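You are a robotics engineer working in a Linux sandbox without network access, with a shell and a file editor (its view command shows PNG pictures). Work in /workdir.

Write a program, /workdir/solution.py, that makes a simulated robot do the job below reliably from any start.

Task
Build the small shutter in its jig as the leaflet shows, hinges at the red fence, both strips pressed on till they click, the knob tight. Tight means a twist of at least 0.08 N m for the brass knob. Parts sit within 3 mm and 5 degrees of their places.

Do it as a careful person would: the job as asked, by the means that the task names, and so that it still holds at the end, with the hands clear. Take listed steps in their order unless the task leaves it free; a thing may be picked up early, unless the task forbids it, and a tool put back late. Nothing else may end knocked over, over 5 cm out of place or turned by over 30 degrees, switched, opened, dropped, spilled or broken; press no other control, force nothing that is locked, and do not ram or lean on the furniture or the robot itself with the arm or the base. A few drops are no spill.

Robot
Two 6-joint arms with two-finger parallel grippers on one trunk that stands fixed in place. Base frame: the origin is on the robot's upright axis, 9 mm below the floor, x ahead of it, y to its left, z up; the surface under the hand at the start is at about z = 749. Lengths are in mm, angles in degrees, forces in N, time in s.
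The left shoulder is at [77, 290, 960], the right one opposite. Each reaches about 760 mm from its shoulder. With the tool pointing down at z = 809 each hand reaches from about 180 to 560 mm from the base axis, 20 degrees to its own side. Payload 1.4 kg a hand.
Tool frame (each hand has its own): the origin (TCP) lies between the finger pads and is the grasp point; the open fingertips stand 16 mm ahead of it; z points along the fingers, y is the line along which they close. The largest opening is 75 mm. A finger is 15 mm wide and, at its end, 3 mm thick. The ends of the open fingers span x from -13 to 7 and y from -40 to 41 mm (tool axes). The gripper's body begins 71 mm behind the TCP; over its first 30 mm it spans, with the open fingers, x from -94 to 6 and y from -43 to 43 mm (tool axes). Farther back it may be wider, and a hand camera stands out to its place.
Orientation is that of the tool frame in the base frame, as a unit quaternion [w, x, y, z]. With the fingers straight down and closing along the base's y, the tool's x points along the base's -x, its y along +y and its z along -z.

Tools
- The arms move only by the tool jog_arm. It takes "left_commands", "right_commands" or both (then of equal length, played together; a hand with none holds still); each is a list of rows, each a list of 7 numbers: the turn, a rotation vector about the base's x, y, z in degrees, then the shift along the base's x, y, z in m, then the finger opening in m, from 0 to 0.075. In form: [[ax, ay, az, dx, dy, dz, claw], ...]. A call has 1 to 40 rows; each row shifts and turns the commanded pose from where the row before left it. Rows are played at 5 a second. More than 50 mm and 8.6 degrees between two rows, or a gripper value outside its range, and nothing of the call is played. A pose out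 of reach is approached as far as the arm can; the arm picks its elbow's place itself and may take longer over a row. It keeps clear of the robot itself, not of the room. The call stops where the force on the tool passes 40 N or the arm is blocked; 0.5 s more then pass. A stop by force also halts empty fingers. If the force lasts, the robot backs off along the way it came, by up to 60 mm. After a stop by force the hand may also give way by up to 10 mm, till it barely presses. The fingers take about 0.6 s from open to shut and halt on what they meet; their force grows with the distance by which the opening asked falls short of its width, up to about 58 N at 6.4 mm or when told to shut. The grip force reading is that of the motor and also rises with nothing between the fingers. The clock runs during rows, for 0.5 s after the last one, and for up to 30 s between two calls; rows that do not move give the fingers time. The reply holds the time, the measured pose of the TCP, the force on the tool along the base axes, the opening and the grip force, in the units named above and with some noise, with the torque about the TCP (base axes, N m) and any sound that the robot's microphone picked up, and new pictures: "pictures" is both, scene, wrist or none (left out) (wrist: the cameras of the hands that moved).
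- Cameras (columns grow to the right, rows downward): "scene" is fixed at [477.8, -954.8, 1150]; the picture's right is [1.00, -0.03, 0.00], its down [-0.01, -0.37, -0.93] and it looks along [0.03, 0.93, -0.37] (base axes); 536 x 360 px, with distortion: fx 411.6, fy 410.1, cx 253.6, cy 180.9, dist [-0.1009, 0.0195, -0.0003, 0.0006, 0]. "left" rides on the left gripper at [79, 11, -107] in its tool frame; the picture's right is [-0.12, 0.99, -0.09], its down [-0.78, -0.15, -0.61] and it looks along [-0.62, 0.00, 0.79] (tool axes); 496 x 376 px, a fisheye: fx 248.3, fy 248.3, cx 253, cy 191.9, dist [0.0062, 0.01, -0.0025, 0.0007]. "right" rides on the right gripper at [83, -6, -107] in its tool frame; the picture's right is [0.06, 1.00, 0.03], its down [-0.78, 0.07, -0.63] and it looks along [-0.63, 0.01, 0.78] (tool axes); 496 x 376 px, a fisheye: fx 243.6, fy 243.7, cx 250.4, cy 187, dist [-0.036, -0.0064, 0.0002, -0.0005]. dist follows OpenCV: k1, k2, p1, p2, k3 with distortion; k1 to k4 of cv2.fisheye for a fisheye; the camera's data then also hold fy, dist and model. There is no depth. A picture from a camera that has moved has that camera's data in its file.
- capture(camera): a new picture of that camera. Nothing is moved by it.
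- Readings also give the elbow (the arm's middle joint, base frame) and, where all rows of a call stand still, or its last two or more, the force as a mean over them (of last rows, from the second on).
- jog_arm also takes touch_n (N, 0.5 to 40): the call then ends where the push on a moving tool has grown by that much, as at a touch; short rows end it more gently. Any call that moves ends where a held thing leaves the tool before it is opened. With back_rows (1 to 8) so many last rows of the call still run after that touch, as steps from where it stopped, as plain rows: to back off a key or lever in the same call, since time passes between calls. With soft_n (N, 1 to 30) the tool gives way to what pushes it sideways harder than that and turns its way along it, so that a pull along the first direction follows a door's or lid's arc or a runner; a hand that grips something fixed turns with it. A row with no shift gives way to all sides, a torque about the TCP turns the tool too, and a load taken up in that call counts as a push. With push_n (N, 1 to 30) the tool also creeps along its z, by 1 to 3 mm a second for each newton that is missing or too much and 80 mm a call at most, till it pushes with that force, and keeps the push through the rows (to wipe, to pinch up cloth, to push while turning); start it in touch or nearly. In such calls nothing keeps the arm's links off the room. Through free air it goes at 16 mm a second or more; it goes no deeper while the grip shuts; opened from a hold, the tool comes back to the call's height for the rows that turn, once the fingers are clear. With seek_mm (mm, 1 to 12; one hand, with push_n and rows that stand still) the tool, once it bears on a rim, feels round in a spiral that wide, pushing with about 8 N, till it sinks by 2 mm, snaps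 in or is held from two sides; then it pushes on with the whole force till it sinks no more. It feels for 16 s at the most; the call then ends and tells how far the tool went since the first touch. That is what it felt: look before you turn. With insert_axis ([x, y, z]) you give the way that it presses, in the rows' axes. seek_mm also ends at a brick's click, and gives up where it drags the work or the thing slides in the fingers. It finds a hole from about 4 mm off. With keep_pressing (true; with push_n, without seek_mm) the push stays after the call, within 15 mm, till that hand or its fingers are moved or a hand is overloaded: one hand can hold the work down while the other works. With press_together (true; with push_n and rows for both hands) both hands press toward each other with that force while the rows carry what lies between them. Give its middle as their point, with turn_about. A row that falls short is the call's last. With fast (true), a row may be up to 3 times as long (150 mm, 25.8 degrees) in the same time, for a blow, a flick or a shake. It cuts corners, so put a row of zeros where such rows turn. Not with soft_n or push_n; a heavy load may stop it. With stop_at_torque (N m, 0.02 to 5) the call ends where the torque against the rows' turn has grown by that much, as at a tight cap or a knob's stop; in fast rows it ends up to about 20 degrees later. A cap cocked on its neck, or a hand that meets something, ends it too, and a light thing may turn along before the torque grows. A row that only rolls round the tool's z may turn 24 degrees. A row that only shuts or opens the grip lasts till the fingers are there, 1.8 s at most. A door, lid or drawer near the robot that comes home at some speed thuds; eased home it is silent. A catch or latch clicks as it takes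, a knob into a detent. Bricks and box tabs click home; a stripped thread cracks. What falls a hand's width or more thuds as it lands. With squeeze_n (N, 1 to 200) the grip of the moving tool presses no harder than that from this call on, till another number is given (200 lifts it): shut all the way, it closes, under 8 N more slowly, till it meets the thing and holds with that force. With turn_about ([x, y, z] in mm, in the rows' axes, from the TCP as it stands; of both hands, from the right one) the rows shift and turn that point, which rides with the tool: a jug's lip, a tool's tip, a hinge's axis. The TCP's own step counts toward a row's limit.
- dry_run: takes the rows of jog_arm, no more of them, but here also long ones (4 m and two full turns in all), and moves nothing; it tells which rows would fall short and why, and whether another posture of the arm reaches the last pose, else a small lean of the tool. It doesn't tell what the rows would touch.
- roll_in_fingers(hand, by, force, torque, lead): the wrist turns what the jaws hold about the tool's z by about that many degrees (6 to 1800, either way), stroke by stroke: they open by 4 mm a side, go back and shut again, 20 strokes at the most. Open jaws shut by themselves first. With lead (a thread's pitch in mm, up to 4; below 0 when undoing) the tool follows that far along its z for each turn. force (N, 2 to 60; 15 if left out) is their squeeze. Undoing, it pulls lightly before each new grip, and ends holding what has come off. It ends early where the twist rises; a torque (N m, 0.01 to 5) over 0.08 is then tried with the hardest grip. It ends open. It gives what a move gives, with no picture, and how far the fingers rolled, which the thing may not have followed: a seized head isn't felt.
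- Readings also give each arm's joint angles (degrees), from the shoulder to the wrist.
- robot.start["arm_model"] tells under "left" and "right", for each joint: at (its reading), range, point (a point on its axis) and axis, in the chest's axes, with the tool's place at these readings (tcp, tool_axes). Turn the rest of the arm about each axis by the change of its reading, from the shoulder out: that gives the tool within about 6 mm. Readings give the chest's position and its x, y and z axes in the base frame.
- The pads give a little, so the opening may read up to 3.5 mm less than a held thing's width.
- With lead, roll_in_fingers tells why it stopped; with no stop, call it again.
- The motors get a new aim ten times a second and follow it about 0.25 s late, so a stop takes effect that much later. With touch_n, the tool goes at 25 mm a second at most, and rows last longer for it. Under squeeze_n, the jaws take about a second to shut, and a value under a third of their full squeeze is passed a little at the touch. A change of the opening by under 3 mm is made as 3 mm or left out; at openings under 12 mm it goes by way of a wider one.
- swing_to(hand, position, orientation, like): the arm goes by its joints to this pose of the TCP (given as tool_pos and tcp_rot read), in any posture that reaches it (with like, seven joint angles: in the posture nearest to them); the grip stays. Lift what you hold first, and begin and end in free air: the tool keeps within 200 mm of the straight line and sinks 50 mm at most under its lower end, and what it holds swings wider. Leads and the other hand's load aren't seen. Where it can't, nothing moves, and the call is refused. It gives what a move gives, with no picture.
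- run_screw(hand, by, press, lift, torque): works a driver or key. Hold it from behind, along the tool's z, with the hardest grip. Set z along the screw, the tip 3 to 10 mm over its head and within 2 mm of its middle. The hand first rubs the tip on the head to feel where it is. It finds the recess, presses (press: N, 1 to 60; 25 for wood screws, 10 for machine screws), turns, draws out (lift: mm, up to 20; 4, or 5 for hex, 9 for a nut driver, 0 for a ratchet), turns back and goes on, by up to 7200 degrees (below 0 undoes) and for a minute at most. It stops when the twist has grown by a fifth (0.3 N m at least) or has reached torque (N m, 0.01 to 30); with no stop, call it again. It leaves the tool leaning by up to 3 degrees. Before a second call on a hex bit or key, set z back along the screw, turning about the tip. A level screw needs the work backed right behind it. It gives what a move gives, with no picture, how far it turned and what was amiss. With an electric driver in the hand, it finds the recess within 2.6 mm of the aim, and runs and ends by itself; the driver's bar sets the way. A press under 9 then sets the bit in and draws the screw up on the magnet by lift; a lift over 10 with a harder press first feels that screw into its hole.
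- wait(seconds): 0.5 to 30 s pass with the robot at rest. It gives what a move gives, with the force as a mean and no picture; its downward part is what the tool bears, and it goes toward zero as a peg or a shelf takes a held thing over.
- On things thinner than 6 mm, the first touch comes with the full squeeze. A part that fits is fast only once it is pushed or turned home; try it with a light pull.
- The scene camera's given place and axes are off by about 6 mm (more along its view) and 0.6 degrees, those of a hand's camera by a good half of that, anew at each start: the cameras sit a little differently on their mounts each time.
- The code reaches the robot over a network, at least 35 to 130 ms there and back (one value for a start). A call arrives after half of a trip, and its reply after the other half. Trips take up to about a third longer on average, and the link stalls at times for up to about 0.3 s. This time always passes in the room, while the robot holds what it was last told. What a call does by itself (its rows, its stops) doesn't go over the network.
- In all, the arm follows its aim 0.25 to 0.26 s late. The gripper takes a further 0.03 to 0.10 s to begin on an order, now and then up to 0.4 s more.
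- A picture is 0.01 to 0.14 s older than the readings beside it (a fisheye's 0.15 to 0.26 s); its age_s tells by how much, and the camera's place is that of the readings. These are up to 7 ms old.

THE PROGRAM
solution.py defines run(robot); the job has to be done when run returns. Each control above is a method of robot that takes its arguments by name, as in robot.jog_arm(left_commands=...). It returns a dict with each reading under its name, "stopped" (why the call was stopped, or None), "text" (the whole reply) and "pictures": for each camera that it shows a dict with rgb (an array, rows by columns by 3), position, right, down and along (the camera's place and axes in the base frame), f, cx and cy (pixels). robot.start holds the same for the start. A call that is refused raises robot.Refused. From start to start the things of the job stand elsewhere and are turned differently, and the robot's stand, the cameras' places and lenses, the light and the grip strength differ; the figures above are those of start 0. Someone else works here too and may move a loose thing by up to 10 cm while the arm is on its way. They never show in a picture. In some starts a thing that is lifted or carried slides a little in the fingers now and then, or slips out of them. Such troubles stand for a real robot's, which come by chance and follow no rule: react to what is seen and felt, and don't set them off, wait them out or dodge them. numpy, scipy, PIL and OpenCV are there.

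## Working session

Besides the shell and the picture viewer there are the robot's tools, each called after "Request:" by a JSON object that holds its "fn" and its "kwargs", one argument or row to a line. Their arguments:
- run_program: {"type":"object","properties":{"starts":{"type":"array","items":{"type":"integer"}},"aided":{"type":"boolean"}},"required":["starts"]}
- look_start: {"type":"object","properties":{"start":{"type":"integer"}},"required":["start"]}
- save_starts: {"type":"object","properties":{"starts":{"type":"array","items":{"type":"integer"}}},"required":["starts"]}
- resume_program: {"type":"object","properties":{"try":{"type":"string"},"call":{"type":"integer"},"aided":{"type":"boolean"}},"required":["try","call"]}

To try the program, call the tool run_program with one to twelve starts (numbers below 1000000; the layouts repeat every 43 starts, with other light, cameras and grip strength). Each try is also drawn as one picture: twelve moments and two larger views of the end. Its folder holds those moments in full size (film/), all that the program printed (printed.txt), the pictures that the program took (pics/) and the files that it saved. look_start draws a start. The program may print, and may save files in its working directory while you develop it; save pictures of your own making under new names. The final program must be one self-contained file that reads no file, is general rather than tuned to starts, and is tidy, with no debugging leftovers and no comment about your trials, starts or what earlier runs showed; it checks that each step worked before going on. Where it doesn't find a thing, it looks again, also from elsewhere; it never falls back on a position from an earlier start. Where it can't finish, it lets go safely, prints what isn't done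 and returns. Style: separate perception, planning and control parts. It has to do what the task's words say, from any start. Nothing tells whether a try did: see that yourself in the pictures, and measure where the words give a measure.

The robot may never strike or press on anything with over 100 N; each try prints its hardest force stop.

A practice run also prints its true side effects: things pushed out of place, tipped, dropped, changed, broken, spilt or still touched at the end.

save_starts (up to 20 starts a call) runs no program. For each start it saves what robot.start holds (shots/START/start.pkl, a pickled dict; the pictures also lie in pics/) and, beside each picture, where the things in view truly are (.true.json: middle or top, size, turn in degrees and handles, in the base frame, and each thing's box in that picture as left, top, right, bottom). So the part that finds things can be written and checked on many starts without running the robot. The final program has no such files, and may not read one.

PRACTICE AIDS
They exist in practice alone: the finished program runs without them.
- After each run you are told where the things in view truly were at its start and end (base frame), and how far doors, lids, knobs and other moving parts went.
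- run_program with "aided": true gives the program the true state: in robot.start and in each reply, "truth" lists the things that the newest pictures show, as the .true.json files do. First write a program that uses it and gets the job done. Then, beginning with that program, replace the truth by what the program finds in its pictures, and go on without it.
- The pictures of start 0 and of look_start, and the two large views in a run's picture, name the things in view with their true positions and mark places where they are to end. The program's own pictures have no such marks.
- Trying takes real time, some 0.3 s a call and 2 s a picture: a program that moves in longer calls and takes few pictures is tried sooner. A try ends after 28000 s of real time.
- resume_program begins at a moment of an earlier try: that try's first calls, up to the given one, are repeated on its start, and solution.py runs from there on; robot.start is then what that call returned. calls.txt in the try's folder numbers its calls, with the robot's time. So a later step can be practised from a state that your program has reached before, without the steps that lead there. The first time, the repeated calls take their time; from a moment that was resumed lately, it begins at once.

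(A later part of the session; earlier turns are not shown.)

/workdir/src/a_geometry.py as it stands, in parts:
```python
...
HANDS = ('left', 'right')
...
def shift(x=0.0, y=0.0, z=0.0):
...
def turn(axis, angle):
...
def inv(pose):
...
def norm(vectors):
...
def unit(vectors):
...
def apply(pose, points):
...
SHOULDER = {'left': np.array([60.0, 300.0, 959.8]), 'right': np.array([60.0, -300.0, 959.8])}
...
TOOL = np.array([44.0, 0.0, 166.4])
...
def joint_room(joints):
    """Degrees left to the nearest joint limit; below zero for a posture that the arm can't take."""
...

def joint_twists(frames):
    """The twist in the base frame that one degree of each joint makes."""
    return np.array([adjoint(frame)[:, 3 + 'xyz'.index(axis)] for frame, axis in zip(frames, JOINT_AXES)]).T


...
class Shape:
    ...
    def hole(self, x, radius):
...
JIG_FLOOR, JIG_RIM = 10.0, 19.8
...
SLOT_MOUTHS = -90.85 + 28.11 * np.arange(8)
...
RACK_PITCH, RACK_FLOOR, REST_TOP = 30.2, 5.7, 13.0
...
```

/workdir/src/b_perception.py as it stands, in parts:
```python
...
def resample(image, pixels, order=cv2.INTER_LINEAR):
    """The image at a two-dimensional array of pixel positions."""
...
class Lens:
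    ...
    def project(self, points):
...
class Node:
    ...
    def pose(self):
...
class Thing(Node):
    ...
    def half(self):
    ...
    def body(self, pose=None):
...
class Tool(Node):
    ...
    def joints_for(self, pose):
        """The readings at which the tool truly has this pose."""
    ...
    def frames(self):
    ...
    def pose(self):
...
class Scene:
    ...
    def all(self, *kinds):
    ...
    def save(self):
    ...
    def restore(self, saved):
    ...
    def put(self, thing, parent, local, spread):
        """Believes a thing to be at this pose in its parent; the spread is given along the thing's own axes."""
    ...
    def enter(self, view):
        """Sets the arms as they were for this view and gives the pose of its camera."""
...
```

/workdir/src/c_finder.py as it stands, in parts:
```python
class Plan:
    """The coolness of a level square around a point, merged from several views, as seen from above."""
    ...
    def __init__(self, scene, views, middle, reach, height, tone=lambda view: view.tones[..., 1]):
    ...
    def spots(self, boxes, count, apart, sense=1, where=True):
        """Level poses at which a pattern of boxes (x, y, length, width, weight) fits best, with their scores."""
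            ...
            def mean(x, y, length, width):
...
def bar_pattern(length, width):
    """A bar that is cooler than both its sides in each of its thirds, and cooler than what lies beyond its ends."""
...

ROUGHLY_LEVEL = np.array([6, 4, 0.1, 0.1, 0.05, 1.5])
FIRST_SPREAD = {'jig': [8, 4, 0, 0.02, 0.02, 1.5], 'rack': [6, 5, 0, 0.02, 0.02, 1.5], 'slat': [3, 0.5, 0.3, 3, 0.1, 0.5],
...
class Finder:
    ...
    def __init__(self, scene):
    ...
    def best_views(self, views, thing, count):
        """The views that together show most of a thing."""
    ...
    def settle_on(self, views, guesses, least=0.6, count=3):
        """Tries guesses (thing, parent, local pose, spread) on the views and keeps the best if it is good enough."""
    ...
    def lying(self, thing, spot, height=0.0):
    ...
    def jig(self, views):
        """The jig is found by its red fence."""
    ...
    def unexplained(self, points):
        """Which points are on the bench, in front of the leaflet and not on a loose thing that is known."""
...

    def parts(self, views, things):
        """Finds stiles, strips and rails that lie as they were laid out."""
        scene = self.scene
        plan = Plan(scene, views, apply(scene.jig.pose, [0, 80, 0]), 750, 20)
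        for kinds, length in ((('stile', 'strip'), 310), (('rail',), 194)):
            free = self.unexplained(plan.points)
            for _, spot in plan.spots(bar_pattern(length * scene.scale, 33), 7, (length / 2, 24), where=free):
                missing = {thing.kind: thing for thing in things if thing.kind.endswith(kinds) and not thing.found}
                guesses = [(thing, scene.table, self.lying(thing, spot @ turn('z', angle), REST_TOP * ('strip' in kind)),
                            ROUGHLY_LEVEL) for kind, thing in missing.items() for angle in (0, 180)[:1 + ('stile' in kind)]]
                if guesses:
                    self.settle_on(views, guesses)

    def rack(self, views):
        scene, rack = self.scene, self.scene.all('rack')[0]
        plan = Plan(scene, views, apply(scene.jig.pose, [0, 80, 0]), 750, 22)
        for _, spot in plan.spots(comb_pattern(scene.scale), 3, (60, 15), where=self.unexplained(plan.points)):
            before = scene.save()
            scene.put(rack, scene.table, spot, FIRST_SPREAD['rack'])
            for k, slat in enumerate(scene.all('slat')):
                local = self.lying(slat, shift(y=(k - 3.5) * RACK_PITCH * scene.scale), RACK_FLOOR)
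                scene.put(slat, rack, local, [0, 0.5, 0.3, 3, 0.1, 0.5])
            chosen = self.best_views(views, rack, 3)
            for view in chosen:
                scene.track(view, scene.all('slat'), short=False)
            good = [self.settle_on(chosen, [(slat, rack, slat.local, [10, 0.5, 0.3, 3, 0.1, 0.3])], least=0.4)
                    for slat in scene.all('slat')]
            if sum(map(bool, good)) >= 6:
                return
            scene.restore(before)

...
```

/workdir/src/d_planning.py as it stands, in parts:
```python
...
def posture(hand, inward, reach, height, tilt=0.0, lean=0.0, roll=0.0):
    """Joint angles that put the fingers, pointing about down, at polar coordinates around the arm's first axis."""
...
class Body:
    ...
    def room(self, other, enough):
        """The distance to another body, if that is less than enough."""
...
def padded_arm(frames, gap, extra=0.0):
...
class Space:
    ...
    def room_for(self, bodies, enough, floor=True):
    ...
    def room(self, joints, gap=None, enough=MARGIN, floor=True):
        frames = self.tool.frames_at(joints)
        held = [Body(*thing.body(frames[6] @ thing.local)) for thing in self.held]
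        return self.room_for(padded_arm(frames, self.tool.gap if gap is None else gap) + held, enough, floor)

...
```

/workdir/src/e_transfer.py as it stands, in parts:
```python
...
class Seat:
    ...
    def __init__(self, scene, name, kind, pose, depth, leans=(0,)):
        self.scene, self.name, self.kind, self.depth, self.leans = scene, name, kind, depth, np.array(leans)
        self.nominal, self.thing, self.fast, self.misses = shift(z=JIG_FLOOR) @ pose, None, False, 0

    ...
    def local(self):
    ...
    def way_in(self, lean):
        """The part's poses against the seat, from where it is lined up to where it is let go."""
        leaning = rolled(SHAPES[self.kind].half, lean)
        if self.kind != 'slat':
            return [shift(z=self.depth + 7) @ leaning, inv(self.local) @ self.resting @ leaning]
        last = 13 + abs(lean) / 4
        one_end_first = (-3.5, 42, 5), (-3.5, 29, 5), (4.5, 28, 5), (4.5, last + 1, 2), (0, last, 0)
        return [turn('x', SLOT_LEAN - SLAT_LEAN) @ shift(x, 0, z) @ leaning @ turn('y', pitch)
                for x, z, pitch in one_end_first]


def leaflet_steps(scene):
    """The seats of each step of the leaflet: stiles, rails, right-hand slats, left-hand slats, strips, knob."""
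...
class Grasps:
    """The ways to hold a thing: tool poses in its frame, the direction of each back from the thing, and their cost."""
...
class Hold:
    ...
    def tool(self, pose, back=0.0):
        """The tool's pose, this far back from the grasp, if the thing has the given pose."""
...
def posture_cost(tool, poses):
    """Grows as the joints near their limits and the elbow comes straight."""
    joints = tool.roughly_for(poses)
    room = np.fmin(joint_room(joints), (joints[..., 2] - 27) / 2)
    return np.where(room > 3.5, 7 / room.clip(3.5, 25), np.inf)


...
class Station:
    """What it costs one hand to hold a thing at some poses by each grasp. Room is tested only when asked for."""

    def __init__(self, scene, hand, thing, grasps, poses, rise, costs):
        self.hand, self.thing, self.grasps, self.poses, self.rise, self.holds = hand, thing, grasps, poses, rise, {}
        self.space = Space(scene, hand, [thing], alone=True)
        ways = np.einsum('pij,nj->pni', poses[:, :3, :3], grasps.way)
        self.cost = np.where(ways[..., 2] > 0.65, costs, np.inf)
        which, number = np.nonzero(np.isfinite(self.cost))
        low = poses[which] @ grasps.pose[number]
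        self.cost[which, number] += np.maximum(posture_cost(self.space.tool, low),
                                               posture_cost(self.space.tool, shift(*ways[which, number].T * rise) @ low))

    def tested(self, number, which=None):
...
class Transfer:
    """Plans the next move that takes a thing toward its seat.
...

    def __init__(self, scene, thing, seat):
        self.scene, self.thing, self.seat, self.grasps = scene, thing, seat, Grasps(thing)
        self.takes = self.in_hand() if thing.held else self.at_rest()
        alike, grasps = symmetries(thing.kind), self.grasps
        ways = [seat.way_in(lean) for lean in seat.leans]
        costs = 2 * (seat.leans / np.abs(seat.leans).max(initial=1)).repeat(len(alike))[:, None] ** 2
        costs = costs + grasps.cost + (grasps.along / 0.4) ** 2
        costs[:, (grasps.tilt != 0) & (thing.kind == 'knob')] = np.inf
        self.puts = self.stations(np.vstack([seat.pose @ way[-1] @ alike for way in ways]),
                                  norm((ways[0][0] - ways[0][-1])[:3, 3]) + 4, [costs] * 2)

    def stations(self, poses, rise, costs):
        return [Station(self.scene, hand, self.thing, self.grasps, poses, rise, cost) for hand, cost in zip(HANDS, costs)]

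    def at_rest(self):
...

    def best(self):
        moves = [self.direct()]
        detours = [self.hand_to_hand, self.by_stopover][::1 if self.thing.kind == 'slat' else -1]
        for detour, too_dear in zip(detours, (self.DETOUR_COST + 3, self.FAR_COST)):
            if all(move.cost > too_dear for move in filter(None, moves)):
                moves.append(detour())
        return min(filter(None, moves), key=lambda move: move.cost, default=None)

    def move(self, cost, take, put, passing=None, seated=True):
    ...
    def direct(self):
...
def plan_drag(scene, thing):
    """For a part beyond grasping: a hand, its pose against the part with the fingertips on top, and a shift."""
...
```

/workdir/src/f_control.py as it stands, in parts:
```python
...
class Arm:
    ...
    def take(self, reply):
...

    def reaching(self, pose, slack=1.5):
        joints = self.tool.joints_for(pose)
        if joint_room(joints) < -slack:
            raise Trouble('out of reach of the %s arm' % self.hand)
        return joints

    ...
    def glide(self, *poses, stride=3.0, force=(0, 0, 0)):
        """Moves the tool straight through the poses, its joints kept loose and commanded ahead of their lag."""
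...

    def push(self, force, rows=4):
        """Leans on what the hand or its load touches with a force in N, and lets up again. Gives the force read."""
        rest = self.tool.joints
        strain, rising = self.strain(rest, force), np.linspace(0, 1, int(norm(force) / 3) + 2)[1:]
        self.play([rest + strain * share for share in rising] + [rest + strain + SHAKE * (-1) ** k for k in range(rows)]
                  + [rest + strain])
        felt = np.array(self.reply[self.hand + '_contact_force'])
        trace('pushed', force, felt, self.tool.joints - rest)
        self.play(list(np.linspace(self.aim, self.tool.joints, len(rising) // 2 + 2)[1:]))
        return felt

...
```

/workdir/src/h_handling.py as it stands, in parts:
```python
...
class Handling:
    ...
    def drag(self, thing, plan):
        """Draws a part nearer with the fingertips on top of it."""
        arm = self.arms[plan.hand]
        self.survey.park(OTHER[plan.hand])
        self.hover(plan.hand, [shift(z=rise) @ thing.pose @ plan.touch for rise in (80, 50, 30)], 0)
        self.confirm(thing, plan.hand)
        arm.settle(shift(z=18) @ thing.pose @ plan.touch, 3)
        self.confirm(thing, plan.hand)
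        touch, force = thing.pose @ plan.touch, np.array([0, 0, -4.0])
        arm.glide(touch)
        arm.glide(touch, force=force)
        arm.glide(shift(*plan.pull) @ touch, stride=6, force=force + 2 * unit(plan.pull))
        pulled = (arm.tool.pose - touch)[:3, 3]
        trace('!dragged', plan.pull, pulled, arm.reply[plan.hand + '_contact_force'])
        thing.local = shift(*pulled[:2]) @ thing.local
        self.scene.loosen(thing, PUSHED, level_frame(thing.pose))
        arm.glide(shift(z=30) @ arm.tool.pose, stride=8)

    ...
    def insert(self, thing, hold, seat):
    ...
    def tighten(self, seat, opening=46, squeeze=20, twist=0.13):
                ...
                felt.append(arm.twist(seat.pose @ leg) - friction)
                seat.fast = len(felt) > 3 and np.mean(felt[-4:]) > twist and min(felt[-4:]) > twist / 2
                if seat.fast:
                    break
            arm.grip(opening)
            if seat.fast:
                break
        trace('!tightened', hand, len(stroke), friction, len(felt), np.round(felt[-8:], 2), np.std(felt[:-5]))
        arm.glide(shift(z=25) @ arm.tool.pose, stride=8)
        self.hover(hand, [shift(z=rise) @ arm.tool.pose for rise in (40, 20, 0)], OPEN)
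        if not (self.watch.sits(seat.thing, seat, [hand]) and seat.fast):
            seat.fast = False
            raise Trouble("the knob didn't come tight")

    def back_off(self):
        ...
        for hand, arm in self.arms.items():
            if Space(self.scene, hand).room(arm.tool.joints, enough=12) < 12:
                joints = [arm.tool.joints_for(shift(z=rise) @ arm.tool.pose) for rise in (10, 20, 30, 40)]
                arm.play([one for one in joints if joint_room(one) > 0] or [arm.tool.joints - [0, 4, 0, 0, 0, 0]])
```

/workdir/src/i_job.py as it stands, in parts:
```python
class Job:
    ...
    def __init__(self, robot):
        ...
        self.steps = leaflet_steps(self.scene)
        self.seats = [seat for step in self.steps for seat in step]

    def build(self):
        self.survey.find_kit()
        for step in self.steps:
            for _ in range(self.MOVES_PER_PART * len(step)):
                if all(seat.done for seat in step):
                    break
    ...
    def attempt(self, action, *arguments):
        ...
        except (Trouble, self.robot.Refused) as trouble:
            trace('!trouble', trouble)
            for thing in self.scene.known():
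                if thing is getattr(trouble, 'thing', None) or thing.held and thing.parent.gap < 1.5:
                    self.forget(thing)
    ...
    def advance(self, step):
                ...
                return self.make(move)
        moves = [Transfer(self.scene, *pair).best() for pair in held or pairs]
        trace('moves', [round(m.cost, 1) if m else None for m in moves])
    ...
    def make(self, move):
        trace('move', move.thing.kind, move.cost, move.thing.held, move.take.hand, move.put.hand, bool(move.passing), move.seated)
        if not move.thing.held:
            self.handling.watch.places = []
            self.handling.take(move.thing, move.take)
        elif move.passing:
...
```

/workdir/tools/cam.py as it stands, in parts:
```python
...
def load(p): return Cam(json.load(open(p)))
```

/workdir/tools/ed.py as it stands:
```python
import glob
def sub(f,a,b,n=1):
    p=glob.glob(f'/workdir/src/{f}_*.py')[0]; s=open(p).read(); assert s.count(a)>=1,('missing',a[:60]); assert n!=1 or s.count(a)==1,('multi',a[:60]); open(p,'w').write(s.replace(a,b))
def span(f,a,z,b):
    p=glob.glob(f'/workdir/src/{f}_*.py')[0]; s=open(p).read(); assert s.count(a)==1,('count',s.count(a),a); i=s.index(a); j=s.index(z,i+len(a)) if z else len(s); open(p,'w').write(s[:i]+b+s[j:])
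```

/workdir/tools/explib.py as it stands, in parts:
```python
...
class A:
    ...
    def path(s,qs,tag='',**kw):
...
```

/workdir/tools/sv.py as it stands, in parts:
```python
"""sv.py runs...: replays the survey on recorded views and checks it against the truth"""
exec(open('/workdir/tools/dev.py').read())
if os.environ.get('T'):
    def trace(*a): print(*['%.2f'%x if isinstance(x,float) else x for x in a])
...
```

```bash
cd /workdir
cat > /tmp/e.py <<'E'
import sys; sys.path.insert(0,'tools')
from ed import *
sub('a','''def joint_twists(frames):''','''def body_room(tool):
    """How far tool poses are from where the robot stops the hand before its own body."""
    x, y, z = np.moveaxis(tool[..., :3, 3] - TOOL[0] * tool[..., :3, 0], -1, 0)
    return np.maximum.reduce([x - 250, np.abs(y) - 300, z - 890])


def joint_twists(frames):''')
sub('d','''        return self.room_for(padded_arm(frames, self''','''        enough = min(enough, body_room(frames[6]) + self.MARGIN)
        return self.room_for(padded_arm(frames, self''')
sub('e','''    room = np.fmin(joint_room(joints), (joints[..., 2] - 27) / 2)
    return np.where(room > 3.5, 7 / room.clip(3.5, 25), np.inf)''','''    room = np.fmin(np.fmin(joint_room(joints), (joints[..., 2] - 27) / 2), body_room(poses) / 3)
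    return np.where(room > 3.5, 7 / room.clip(3.5, 25) + ((58 - joints[..., 2]).clip(0) / 16) ** 2, np.inf)''')
sub('e','''(-3.5, 42, 5), (-3.5, 29, 5), (4.5, 28, 5), (4.5, last + 1, 2), (0, last, 0)''','''(3.5, 42, -5), (3.5, 29, -5), (-4.5, 28, -5), (-4.5, last + 1, -2), (0, last, 0)''')
sub('e','''    def __init__(self, scene, hand, thing, grasps, poses, rise, costs):''','''    def __init__(self, scene, hand, thing, grasps, poses, rise, costs, approaches=()):''')
sub('e','''        self.cost[which, number] += np.maximum(posture_cost(self.space.tool, low),
                                               posture_cost(self.space.tool, shift(*ways[which, number].T * rise) @ low))
''','''        passed = [low, shift(*ways[which, number].T * rise) @ low] + [on[which] @ grasps.pose[number] for on in approaches]
        self.cost[which, number] += np.max([posture_cost(self.space.tool, tools) for tools in passed], 0)
''')
sub('e','''        self.puts = self.stations(np.vstack([seat.pose @ way[-1] @ alike for way in ways]),
                                  norm((ways[0][0] - ways[0][-1])[:3, 3]) + 4, [costs] * 2)

    def stations(self, poses, rise, costs):
        return [Station(self.scene, hand, self.thing, self.grasps, poses, rise, cost) for hand, cost in zip(HANDS, costs)]
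''','''        *approaches, poses = [np.vstack([seat.pose @ step @ alike for step in steps]) for steps in zip(*ways)]
        self.puts = self.stations(poses, 22, [costs] * 2, approaches)

    def stations(self, poses, rise, costs, approaches=()):
        return [Station(self.scene, hand, self.thing, self.grasps, poses, rise, cost, approaches)
                for hand, cost in zip(HANDS, costs)]
''')
span('c','''    def parts(self, views, things):''','''    def rack(self''','''    def marked(self, views, thing):
        """Whether the middle of a part's top shows a stud or a hole."""
        x, y = np.meshgrid(np.arange(-24, 24.1), np.arange(-3, 3.1))
        points, marks = apply(thing.pose, np.dstack([x, y, 0 * x + thing.half[2]])), []
        for view in self.best_views(views, thing, 8):
            pixels = self.scene.lenses[view.hand].project(apply(inv(self.scene.enter(view)), points))
            if resample(view.clear, pixels, cv2.INTER_NEAREST).all():
                tones = resample(view.tones, pixels)[..., :2]
                marks.append(np.mean(norm((tones - np.median(tones, (0, 1))) * [1, 2])[np.abs(x) <= 5] ** 2) ** 0.5)
        trace('marks', thing.kind, np.array(marks))
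        return np.median(marks[:4] or [0]) > 0.045

    def parts(self, views, things):
        """Finds stiles, strips and rails that lie as they were laid out."""
        scene = self.scene
        plan = Plan(scene, views, apply(scene.jig.pose, [0, 80, 0]), 750, 20)

        def settle(spot, kinds):
            missing = {thing.kind: thing for thing in things if thing.kind.endswith(kinds) and not thing.found}
            guesses = [(thing, scene.table, self.lying(thing, spot @ turn('z', angle), REST_TOP * ('strip' in kind)),
                        ROUGHLY_LEVEL) for kind, thing in missing.items() for angle in (0, 180)[:1 + ('stile' in kind)]]
            return guesses and self.settle_on(views, guesses)

        for kinds, length in ((('stile', 'strip'), 310), (('rail',), 194)):
            free = self.unexplained(plan.points)
            for _, spot in plan.spots(bar_pattern(length * scene.scale, 33), 7, (length / 2, 24), where=free):
                before, thing = scene.save(), settle(spot, kinds)
                if thing and length > 300 and self.marked(views, thing) != (thing.kind in MARKED):
                    scene.restore(before)
                    settle(spot, PLAIN if thing.kind in MARKED else MARKED)

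''')
sub('c','''ROUGHLY_LEVEL = np''','''PLAIN, MARKED = ('hinged stile', 'two-hole strip'), ('studded stile', 'three-hole strip')
ROUGHLY_LEVEL = np''')
E
python3 /tmp/e.py; (T=1 python3 tools/sv.py 026_start{0,1,2,3} | grep -E 'marks|^start') > /tmp/1 & (T=1 python3 tools/sv.py 026_start{4,5,6,7} | grep -E 'marks|^start|guess.*stile') > /tmp/2; wait; cat /tmp/1 /tmp/2 | cut -c1-170
```

```text
marks two-hole strip [0.   0.01 0.01 0.01 0.01 0.01 0.01]
marks hinged stile [0.01 0.   0.01 0.01 0.01 0.01]
marks studded stile [0.2  0.16 0.1  0.11 0.26 0.11 0.08]
marks three-hole strip [0.25 0.35 0.23 0.27 0.28]
start0 16 13s err 1.0/1.6 dz 2.3 scale +0.002+-0.002 hin 88 stu 83 cro 78 two 95 thr 96 sla 78 kno 81 jig 82 [] []
marks two-hole strip [0.01 0.02 0.01 0.01 0.01 0.01]
marks hinged stile [0.01 0.01 0.01 0.01 0.01 0.01]
marks three-hole strip [0.54 0.45 0.55 0.27 0.28 0.14 0.14 0.1 ]
marks studded stile [0.33 0.17 0.11 0.22 0.28 0.1  0.06]
start1 16 12s err 1.1/4.0 dz 0.2 scale -0.000+-0.001 hin 84 stu 84 cro 87 two 97 thr 95 sla 75 kno 84 jig 84 [] []
marks three-hole strip [0.3  0.24 0.19 0.2  0.07 0.13]
marks two-hole strip [0.01 0.01 0.   0.01 0.01 0.01]
marks studded stile [0.16 0.12 0.1  0.08 0.08 0.04 0.12]
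marks hinged stile [0.01 0.   0.01 0.01 0.02 0.01 0.  ]
start2 16 12s err 1.0/4.7 dz 2.2 scale -0.003+-0.001 hin 85 stu 80 cro 88 two 84 thr 84 sla 72 kno 81 jig 82 [] []
marks three-hole strip [0.58 0.29 0.34 0.23 0.22 0.11 0.13]
marks two-hole strip [0.   0.   0.01 0.   0.   0.01 0.  ]
marks hinged stile [0.01 0.01 0.01 0.   0.   0.01 0.02]
marks studded stile [0.24 0.17 0.19 0.16 0.09 0.18 0.28]
start3 15 12s err 1.5/3.6 dz 2.2 scale +0.003+-0.001 hin 83 stu 82 cro 90 two 96 thr 96 sla 67 kno 82 jig 81 [] []
guess hinged stile [ 375.33 -611.27  756.68] [203.    47.92 687.   159.55] 0.23 -193.03
guess hinged stile [ 375.24 -611.11  756.75] [190.    52.75 492.   159.52] 0.31 -94.63
guess studded stile [ 374.78 -609.81  755.32] [231.    94.03 475.   188.17] 0.40 -35.50
guess studded stile [ 375.28 -611.3   756.64] [238.    69.06 602.   162.78] 0.28 -146.16
marks three-hole strip [0.3  0.23 0.16 0.13 0.19 0.08 0.14 0.02]
guess hinged stile [ 400.55 -547.12  756.03] [187.    35.89 701.   319.81] 0.40 -43.90
guess hinged stile [ 399.73 -547.03  757.31] [198.    20.23 694.   119.58] 0.16 -261.59
guess studded stile [ 400.16 -548.68  756.51] [238.    55.46 685.   232.95] 0.31 -126.94
guess studded stile [ 399.73 -547.03  757.31] [228.    27.88 571.   104.86] 0.17 -226.82
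marks two-hole strip [0.01 0.01 0.01 0.   0.   0.01 0.01]
guess hinged stile [ 392.73 -391.88  757.04] [207.   151.87 605.   242.32] 0.49 28.79
guess hinged stile [ 392.7  -391.92  757.03] [173.   154.7  439.   395.97] 0.90 275.27
guess studded stile [ 392.59 -391.84  757.02] [225.   153.12 406.   227.83] 0.60 96.99
guess studded stile [ 392.62 -391.76  757.01] [235.   181.38 604.   286.23] 0.56 90.06
marks hinged stile [0.01 0.   0.01 0.01]
guess studded stile [ 396.44 -478.99  757.15] [209.   140.33 548.   345.21] 0.64 144.89
guess studded stile [ 396.15 -478.85  757.12] [213.   208.83 650.   451.51] 0.77 271.99
marks studded stile [0.12 0.13 0.14 0.17 0.17 0.1  0.09]
start4 16 13s err 0.7/2.0 dz -0.2 scale -0.001+-0.001 hin 87 stu 76 cro 91 two 87 thr 89 sla 71 kno 83 jig 78 [] []
guess hinged stile [ 423.98 -386.97  749.51] [169.    76.58 532.   330.58] 0.58 91.71
guess hinged stile [ 428.9  -387.64  750.5 ] [167.    72.24 455.   251.27] 0.52 43.60
guess studded stile [ 425.33 -386.89  750.95] [203.   102.42 501.   296.66] 0.57 82.27
guess studded stile [ 427.11 -386.95  750.16] [197.    87.34 545.   330.41] 0.56 83.85
marks two-hole strip [0.01 0.   0.   0.   0.   0.01]
guess hinged stile [ 442.56 -315.54  751.31] [157.    98.71 497.   282.4 ] 0.58 86.81
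guess hinged stile [ 440.68 -315.47  751.27] [154.   111.61 514.   319.04] 0.64 130.05
guess studded stile [ 442.23 -315.58  751.19] [197.   152.55 505.   300.42] 0.65 137.07
guess studded stile [ 440.97 -315.55  751.24] [208.   160.26 519.   319.58] 0.66 152.68
marks three-hole strip [0.59 0.57 0.5  0.38 0.47 0.27 0.22 0.08]
guess hinged stile [ 521.91 -238.67  751.84] [152.   109.84 554.   378.92] 0.69 171.06
guess hinged stile [ 521.9  -238.59  751.78] [177.   135.12 720.   480.24] 0.69 211.71
guess studded stile [ 522.   -238.65  751.82] [215.   167.24 700.   414.61] 0.64 170.10
guess studded stile [ 522.04 -238.62  751.88] [206.   201.03 583.   526.39] 0.92 372.36
marks studded stile [0.16 0.18 0.11 0.1  0.23 0.07 0.04 0.05]
guess hinged stile [ 420.91 -159.68  751.88] [199.   191.68 616.   520.83] 0.87 345.76
guess hinged stile [ 421.01 -159.64  751.93] [184.   138.8  469.   355.98] 0.76 200.93
marks hinged stile [0.   0.01 0.   0.   0.01 0.   0.   0.01]
start5 16 12s err 1.4/3.6 dz 1.5 scale +0.000+-0.001 hin 87 stu 85 cro 84 two 94 thr 90 sla 79 kno 86 jig 80 [] []
guess hinged stile [ 482.85 -434.04  766.55] [159.    75.05 497.   157.94] 0.36 -62.21
guess hinged stile [ 484.43 -432.84  766.33] [152.    34.32 577.   178.56] 0.29 -115.17
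guess studded stile [ 485.52 -433.48  766.04] [190.    61.68 619.   194.42] 0.32 -107.95
guess studded stile [ 483.54 -433.2   766.26] [190.    90.48 568.   248.65] 0.45 -1.96
marks three-hole strip [0.4  0.34 0.38 0.31 0.26 0.15 0.31]
guess hinged stile [ 492.75 -371.4   766.65] [162.    75.52 520.   248.17] 0.47 16.79
guess hinged stile [ 493.74 -372.03  766.01] [164.    84.09 573.   318.81] 0.55 71.25
guess studded stile [ 492.66 -371.32  766.71] [227.   131.63 543.   230.39] 0.47 15.53
guess studded stile [ 492.72 -371.42  766.6 ] [196.    84.87 526.   255.58] 0.47 15.56
marks two-hole strip [0.01 0.01 0.   0.01 0.01]
guess hinged stile [ 417.56 -196.86  765.86] [144.   130.51 479.   379.8 ] 0.82 229.96
guess hinged stile [ 417.62 -196.9   765.87] [153.   114.88 354.   210.95] 0.64 97.68
guess studded stile [ 417.13 -196.87  765.9 ] [179.   141.53 425.   257.59] 0.66 127.31
guess studded stile [ 405.06 -197.16  765.5 ] [183.   156.63 374.   212.26] 0.66 118.25
marks hinged stile [0.01 0.01 0.01 0.01 0.01 0.01]
guess studded stile [ 418.07 -281.45  765.96] [148.   142.43 437.   357.58] 0.85 236.76
guess studded stile [ 417.69 -281.52  765.99] [159.   109.8  410.   241.18] 0.62 94.93
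marks studded stile [0.29 0.23 0.17 0.13 0.21 0.17]
start6 16 12s err 1.5/5.3 dz 1.4 scale -0.001+-0.002 hin 83 stu 84 cro 90 two 94 thr 94 sla 73 kno 76 jig 77 [] []
guess hinged stile [ 319.39 -608.16  755.92] [189.    51.02 640.   190.73] 0.29 -131.30
guess hinged stile [ 317.08 -608.87  755.12] [161.    65.2  522.   203.81] 0.39 -38.33
guess studded stile [ 319.42 -605.42  756.99] [217.   125.73 483.   226.11] 0.50 36.84
guess studded stile [ 317.1  -609.12  754.85] [201.    80.91 645.   227.83] 0.36 -71.96
marks two-hole strip [0.01 0.01 0.01 0.01 0.01 0.01 0.01 0.01]
guess hinged stile [ 321.75 -553.15  756.44] [206.    47.83 674.   182.14] 0.26 -166.03
guess hinged stile [ 321.72 -550.12  756.9 ] [184.   102.81 586.   266.84] 0.48 23.16
guess studded stile [ 321.52 -553.01  756.44] [229.    62.73 553.   168.54] 0.30 -120.63
guess studded stile [ 321.66 -552.8   756.66] [239.    82.42 722.   312.96] 0.41 -37.08
marks three-hole strip [0.58 0.37 0.45 0.64 0.39 0.2  0.27 0.18]
guess hinged stile [ 340.48 -359.01  756.68] [176.   136.96 516.   387.47] 0.76 213.03
guess hinged stile [ 340.45 -359.09  756.61] [149.   114.5  516.   374.19] 0.73 189.44
guess studded stile [ 340.13 -359.02  756.58] [214.   208.49 498.   466.47] 0.95 354.57
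guess studded stile [ 340.44 -358.99  756.73] [194.   152.74 615.   440.46] 0.73 229.15
marks studded stile [0.2  0.25 0.15 0.29 0.16 0.14 0.15 0.17]
guess hinged stile [ 349.95 -456.89  756.67] [167.   159.23 563.   452.45] 0.84 283.17
guess hinged stile [ 350.2  -456.95  756.75] [147.    76.1  560.   410.44] 0.69 168.39
marks hinged stile [0.01 0.01 0.01 0.01 0.01 0.01 0.01 0.01]
start7 16 12s err 0.9/3.1 dz 2.0 scale -0.003+-0.001 hin 76 stu 89 cro 78 two 87 thr 89 sla 71 kno 72 jig 81 [] []
```

```bash
cd /workdir && cat > /tmp/e.py <<'E'
import sys; sys.path.insert(0,'tools')
from ed import *
span('c','''    def marked(self, views, thing):''','''    def rack(self''','''    def marks(self, views, thing):
        """How much a long part's top is marked in its middle (stud or hole) and along its -y and +y side (slots)."""
        x, y = np.meshgrid(np.arange(-60, 60.1), [-3, -1.5, 0, 1.5, 3, -11, 11])
        points, marks = apply(thing.pose, np.dstack([x, y, 0 * x + thing.half[2]])), []
        for view in self.best_views(views, thing, 8):
            pixels = self.scene.lenses[view.hand].project(apply(inv(self.scene.enter(view)), points))
            if resample(view.clear, pixels, cv2.INTER_NEAREST).all():
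                tones = resample(view.tones, pixels)[..., :2]
                odd = norm((tones - np.median(tones[:, 36:-36], 1, keepdims=True)) * [1, 2]) ** 2
                waves = np.abs(tones[5:, 4:-4, 0] @ (np.hanning(113) * np.exp(2j * np.pi * x[0, 4:-4] / 28.1))) / 28
                marks.append([odd[:5, 55:-55].mean() ** 0.5, *waves])
        trace('marks', thing.kind, np.median(marks[:4], 0), len(marks))
        return np.median(marks[:4], 0) if marks else None

    def parts(self, views, things):
        """Finds stiles, strips and rails that lie as they were laid out."""
        scene = self.scene
        plan = Plan(scene, views, apply(scene.jig.pose, [0, 80, 0]), 750, 20)

        def settle(spot, kinds, angles=(0, 180)):
            missing = {thing.kind: thing for thing in things if thing.kind.endswith(kinds) and not thing.found}
            guesses = [(thing, scene.table, self.lying(thing, spot @ turn('z', angle), REST_TOP * ('strip' in kind)),
                        ROUGHLY_LEVEL) for kind, thing in missing.items() for angle in angles[:1 + ('stile' in kind)]]
            return guesses and self.settle_on(views, guesses)

        for kinds, length in ((('stile', 'strip'), 310), (('rail',), 194)):
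            free = self.unexplained(plan.points)
            for _, spot in plan.spots(bar_pattern(length * scene.scale, 33), 7, (length / 2, 24), where=free):
                before, thing = scene.save(), settle(spot, kinds)
                if thing and length > 300:
                    self.marks(views, thing)

''')
E
python3 /tmp/e.py; (T=1 python3 tools/sv.py 026_start{0,1,2,3} | grep -E 'marks') > /tmp/1 & (T=1 python3 tools/sv.py 026_start{4,5,6,7} | grep -E 'marks') > /tmp/2; wait; cat /tmp/1 /tmp/2 | sort | cut -c7-170
```

```text
hinged stile [0.01 0.26 0.01] 5
hinged stile [0.01 0.29 0.  ] 4
hinged stile [0.01 0.29 0.  ] 8
hinged stile [0.01 0.33 0.01] 6
hinged stile [0.01 0.34 0.01] 4
hinged stile [0.01 0.39 0.  ] 7
hinged stile [0.01 0.4  0.  ] 5
hinged stile [0.01 0.41 0.  ] 5
studded stile [0.11 0.03 0.22] 7
studded stile [0.13 0.01 0.17] 8
studded stile [0.13 0.01 0.28] 6
studded stile [0.13 0.02 0.22] 5
studded stile [0.17 0.01 0.28] 6
studded stile [0.18 0.02 0.23] 4
studded stile [0.22 0.   0.46] 8
studded stile [0.22 0.01 0.49] 6
three-hole strip [0.2  0.01 0.  ] 7
three-hole strip [0.22 0.   0.01] 5
three-hole strip [0.26 0.   0.  ] 5
three-hole strip [0.31 0.   0.  ] 6
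three-hole strip [0.32 0.01 0.01] 5
three-hole strip [0.48 0.   0.01] 8
three-hole strip [0.5  0.   0.01] 8
three-hole strip [0.52 0.   0.  ] 8
two-hole strip [0.   0.   0.01] 6
two-hole strip [0. 0. 0.] 5
two-hole strip [0. 0. 0.] 6
two-hole strip [0.01 0.   0.  ] 3
two-hole strip [0.01 0.   0.  ] 4
two-hole strip [0.01 0.   0.  ] 5
two-hole strip [0.01 0.01 0.  ] 5
two-hole strip [0.01 0.01 0.  ] 7
```

```bash
cd /workdir && cat > /tmp/e.py <<'E'
import sys; sys.path.insert(0,'tools')
from ed import *
span('c','''    def marks(self, views, thing):''','''    def rack(self''','''    def recognise(self, views, thing):
        """Tells a long part's kind and heading by its top: a stud or hole in the middle, and slots along one side."""
        x, y = np.meshgrid(np.arange(-56, 57), [-11, 11, -3, -1.5, 0, 1.5, 3])
        points, marks = apply(thing.pose, np.dstack([x, y, 0 * y + thing.half[2]])), []
        slots = np.hanning(x.shape[1]) * np.exp(2j * np.pi * x[0] / np.diff(SLOT_MOUTHS)[0]) / 28
        for view in self.best_views(views, thing, 8):
            pixels = self.scene.lenses[view.hand].project(apply(inv(self.scene.enter(view)), points))
            if resample(view.clear, pixels, cv2.INTER_NEAREST).all():
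                tones = resample(view.tones, pixels)[..., :2]
                odd = norm((tones[2:] - np.median(tones[2:, np.abs(x[0]) < 25], (0, 1))) * [1, 2])
                marks.append([np.mean(odd[:, np.abs(x[0]) <= 5] ** 2) ** 0.5, *np.abs(tones[:2, :, 0] @ slots)])
        if not marks:
            return thing.kind, 0
        middle, *sides = np.median(marks[:4], 0)
        trace('marks', thing.kind, middle, *sides)
        if max(sides) < 0.08:
            return 'three-hole strip' if middle > 0.045 else 'two-hole strip', 0
        return 'studded stile' if middle > 0.045 else 'hinged stile', 180 * ((middle > 0.045) != (sides[1] > sides[0]))

    def parts(self, views, things):
        """Finds stiles, strips and rails that lie as they were laid out."""
        scene = self.scene
        plan = Plan(scene, views, apply(scene.jig.pose, [0, 80, 0]), 750, 20)

        def settle(spot, kinds, angles=(0, 180)):
            missing = {thing.kind: thing for thing in things if thing.kind.endswith(kinds) and not thing.found}
            guesses = [(thing, scene.table, self.lying(thing, spot @ turn('z', angle), REST_TOP * ('strip' in kind)),
                        ROUGHLY_LEVEL) for kind, thing in missing.items() for angle in angles[:1 + ('stile' in kind)]]
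            return guesses and self.settle_on(views, guesses)

        for kinds, length in ((('stile', 'strip'), 310), (('rail',), 194)):
            free = self.unexplained(plan.points)
            for _, spot in plan.spots(bar_pattern(length * scene.scale, 33), 7, (length / 2, 24), where=free):
                before, thing = scene.save(), settle(spot, kinds)
                if thing and 'rail' not in kinds:
                    (kind, angle), spot = self.recognise(views, thing), shift(z=-thing.local[2, 3]) @ thing.local
                    if angle or kind != thing.kind:
                        scene.restore(before)
                        settle(spot, kind, [angle])

''')
sub('f','''    def push(self''','''    def rise(self, height):
        """Lifts the tool straight up, and also inward where the arm is too short for that."""
        inward = unit((SHOULDER[self.hand] - self.tool.pose[:3, 3]) * [1, 1, 0])
        for pose in shift(*np.outer(inward, [0, 10, 25, 50, -15])) @ shift(z=height) @ self.tool.pose:
            if joint_room(self.tool.joints_for(pose)) > min(joint_room(self.tool.joints) - 1, 0):
                return self.glide(pose, stride=8)

    def push(self''')
sub('f','''    def reaching(self, pose, slack=1.5):''','''    def reaching(self, pose, slack=2.5):''')
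sub('h','''        arm.glide(shift(z=30) @ arm.tool.pose, stride=8)''','''        arm.rise(30)''',0)
sub('h','''        arm.glide(shift(z=25) @ arm.tool.pose, stride=8)''','''        arm.rise(25)''')
span('h','''                joints = [arm.tool.joints_for(shift(z=rise)''',None,'''                arm.rise(40)
''')
sub('e','''    def __init__(self, scene, thing, seat):
        self.scene, self.thing, self.seat, self.grasps = scene, thing, seat, Grasps(thing)
''','''    def __init__(self, scene, thing, seat, misses=0):
        self.scene, self.thing, self.seat, self.grasps = scene, thing, seat, Grasps(thing)
        self.grasps.cost += scene.random.uniform(0, min(misses, 4) / 2, len(self.grasps.cost))
''')
sub('e','''    def best(self):
        moves = [self.direct()]
''','''    def best(self, regrasp=False):
        moves = [None if regrasp else self.direct()]
''')
sub('e','''self.nominal, self.thing, self.fast, self.misses = shift(z=JIG_FLOOR) @ pose, None, False, 0''','''self.nominal, self.thing, self.fast = shift(z=JIG_FLOOR) @ pose, None, False''')
sub('i','''        self.seats = [seat for step in self.steps for seat in step]
''','''        self.seats = [seat for step in self.steps for seat in step]
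        self.misses = self.misses_at_grasp = 0
''')
sub('i','''        for step in self.steps:
            for _''','''        for step in self.steps:
            self.misses = 0
            for _''')
sub('i','''            trace('!trouble', trouble)
''','''            trace('!trouble', trouble)
            self.misses += 1
''')
sub('i','''        moves = [Transfer(self.scene, *pair).best() for pair in held or pairs]''','''        regrasp = held and self.misses - self.misses_at_grasp == 3
        moves = [Transfer(self.scene, *pair, self.misses).best(regrasp) for pair in held or pairs]''')
sub('i','''        if not move.thing.held:
            self.handling.watch.places = []
''','''        if move.passing or not move.thing.held:
            self.misses_at_grasp, self.handling.watch.places = self.misses, []
        if not move.thing.held:
''')
E
python3 /tmp/e.py; cat > tools/cover.py <<'E'
exec(open('/workdir/tools/dev.py').read())
def desc(h):
    z=h.grasp[:3,2]; x=h.grasp[:3,0]; tip=apply(h.grasp,[0,0,16])
    return '%s%+d/%+d'%(h.hand[0],round(np.degrees(np.arcsin(-x@h.way))),round(tip[0]*np.sign(x[0])))
def layout(s):
    sc=pickle.load(open(f'/workdir/data/scene_{s}.pkl','rb'))['scene']
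    for h in HANDS: sc.tools[h].joints=posture(h,-40,270,970)
    return sc
for s in sys.argv[1:]:
    sc=layout(int(s)); t0=time.time(); o=[]
    for seat in sum(leaflet_steps(sc),[]):
        txt=''
        for it in range(5):
            c=[t for t in sc.all(seat.kind) if t.parent is not sc.jig]
            if seat.kind=='slat': c=sorted(c,key=lambda t:t.pose[1,3])[:1]
            ms=list(filter(None,[Transfer(sc,t,seat).best() for t in c]))
            if not ms:
                ds=list(filter(None,[plan_drag(sc,t) for t in c])); t=c[0]
                if ds and seat.kind not in('knob','slat'):
                    d=min(ds,key=lambda d:d.cost); d.thing.local=shift(*d.pull)@d.thing.local; txt+='D%d '%norm(d.pull); continue
                txt+='NONE'; break
            m=min(ms,key=lambda x:x.cost); t=m.thing; txt+=(desc(m.take)+':%d'%m.cost if m.cost>5 and not m.passing else m.take.hand[0])+('~' if m.passing else '')+('' if m.seated else '>')
            if m.seated: break
            sc.put(t,sc.table,inv(sc.table.pose)@m.put.pose,np.zeros(6))
        sc.put(t,sc.jig,seat.local,np.zeros(6)); o.append(txt)
    print(s,', '.join(o[:2]),'|',', '.join(o[2:4]),'|',''.join(o[4:12]),'|',', '.join(o[12:14]),'|',o[14],'%.0fs'%(time.time()-t0),flush=True)
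E
python3 tools/sv.py 026_start6 & python3 tools/cover.py 0 4; wait; python3 tools/build.py
```

```text
0 r, r+10/+0:15>l+44/+23:10 | l+38/+14:6, l | l~l~l~lllll | r, r | r+30/-3:7>r 5s
4 r, r | l+0/+0:5>r, D166 l | rr+20/-11:6l~l~l~l~l+10/+0:6l+0/+21:6 | r, r | r 5s
start6 16 12s err 1.5/5.3 dz 1.4 scale -0.001+-0.002 hin 83 stu 84 cro 90 two 94 thr 94 sla 73 kno 76 jig 77 [] []
2431 lines
```

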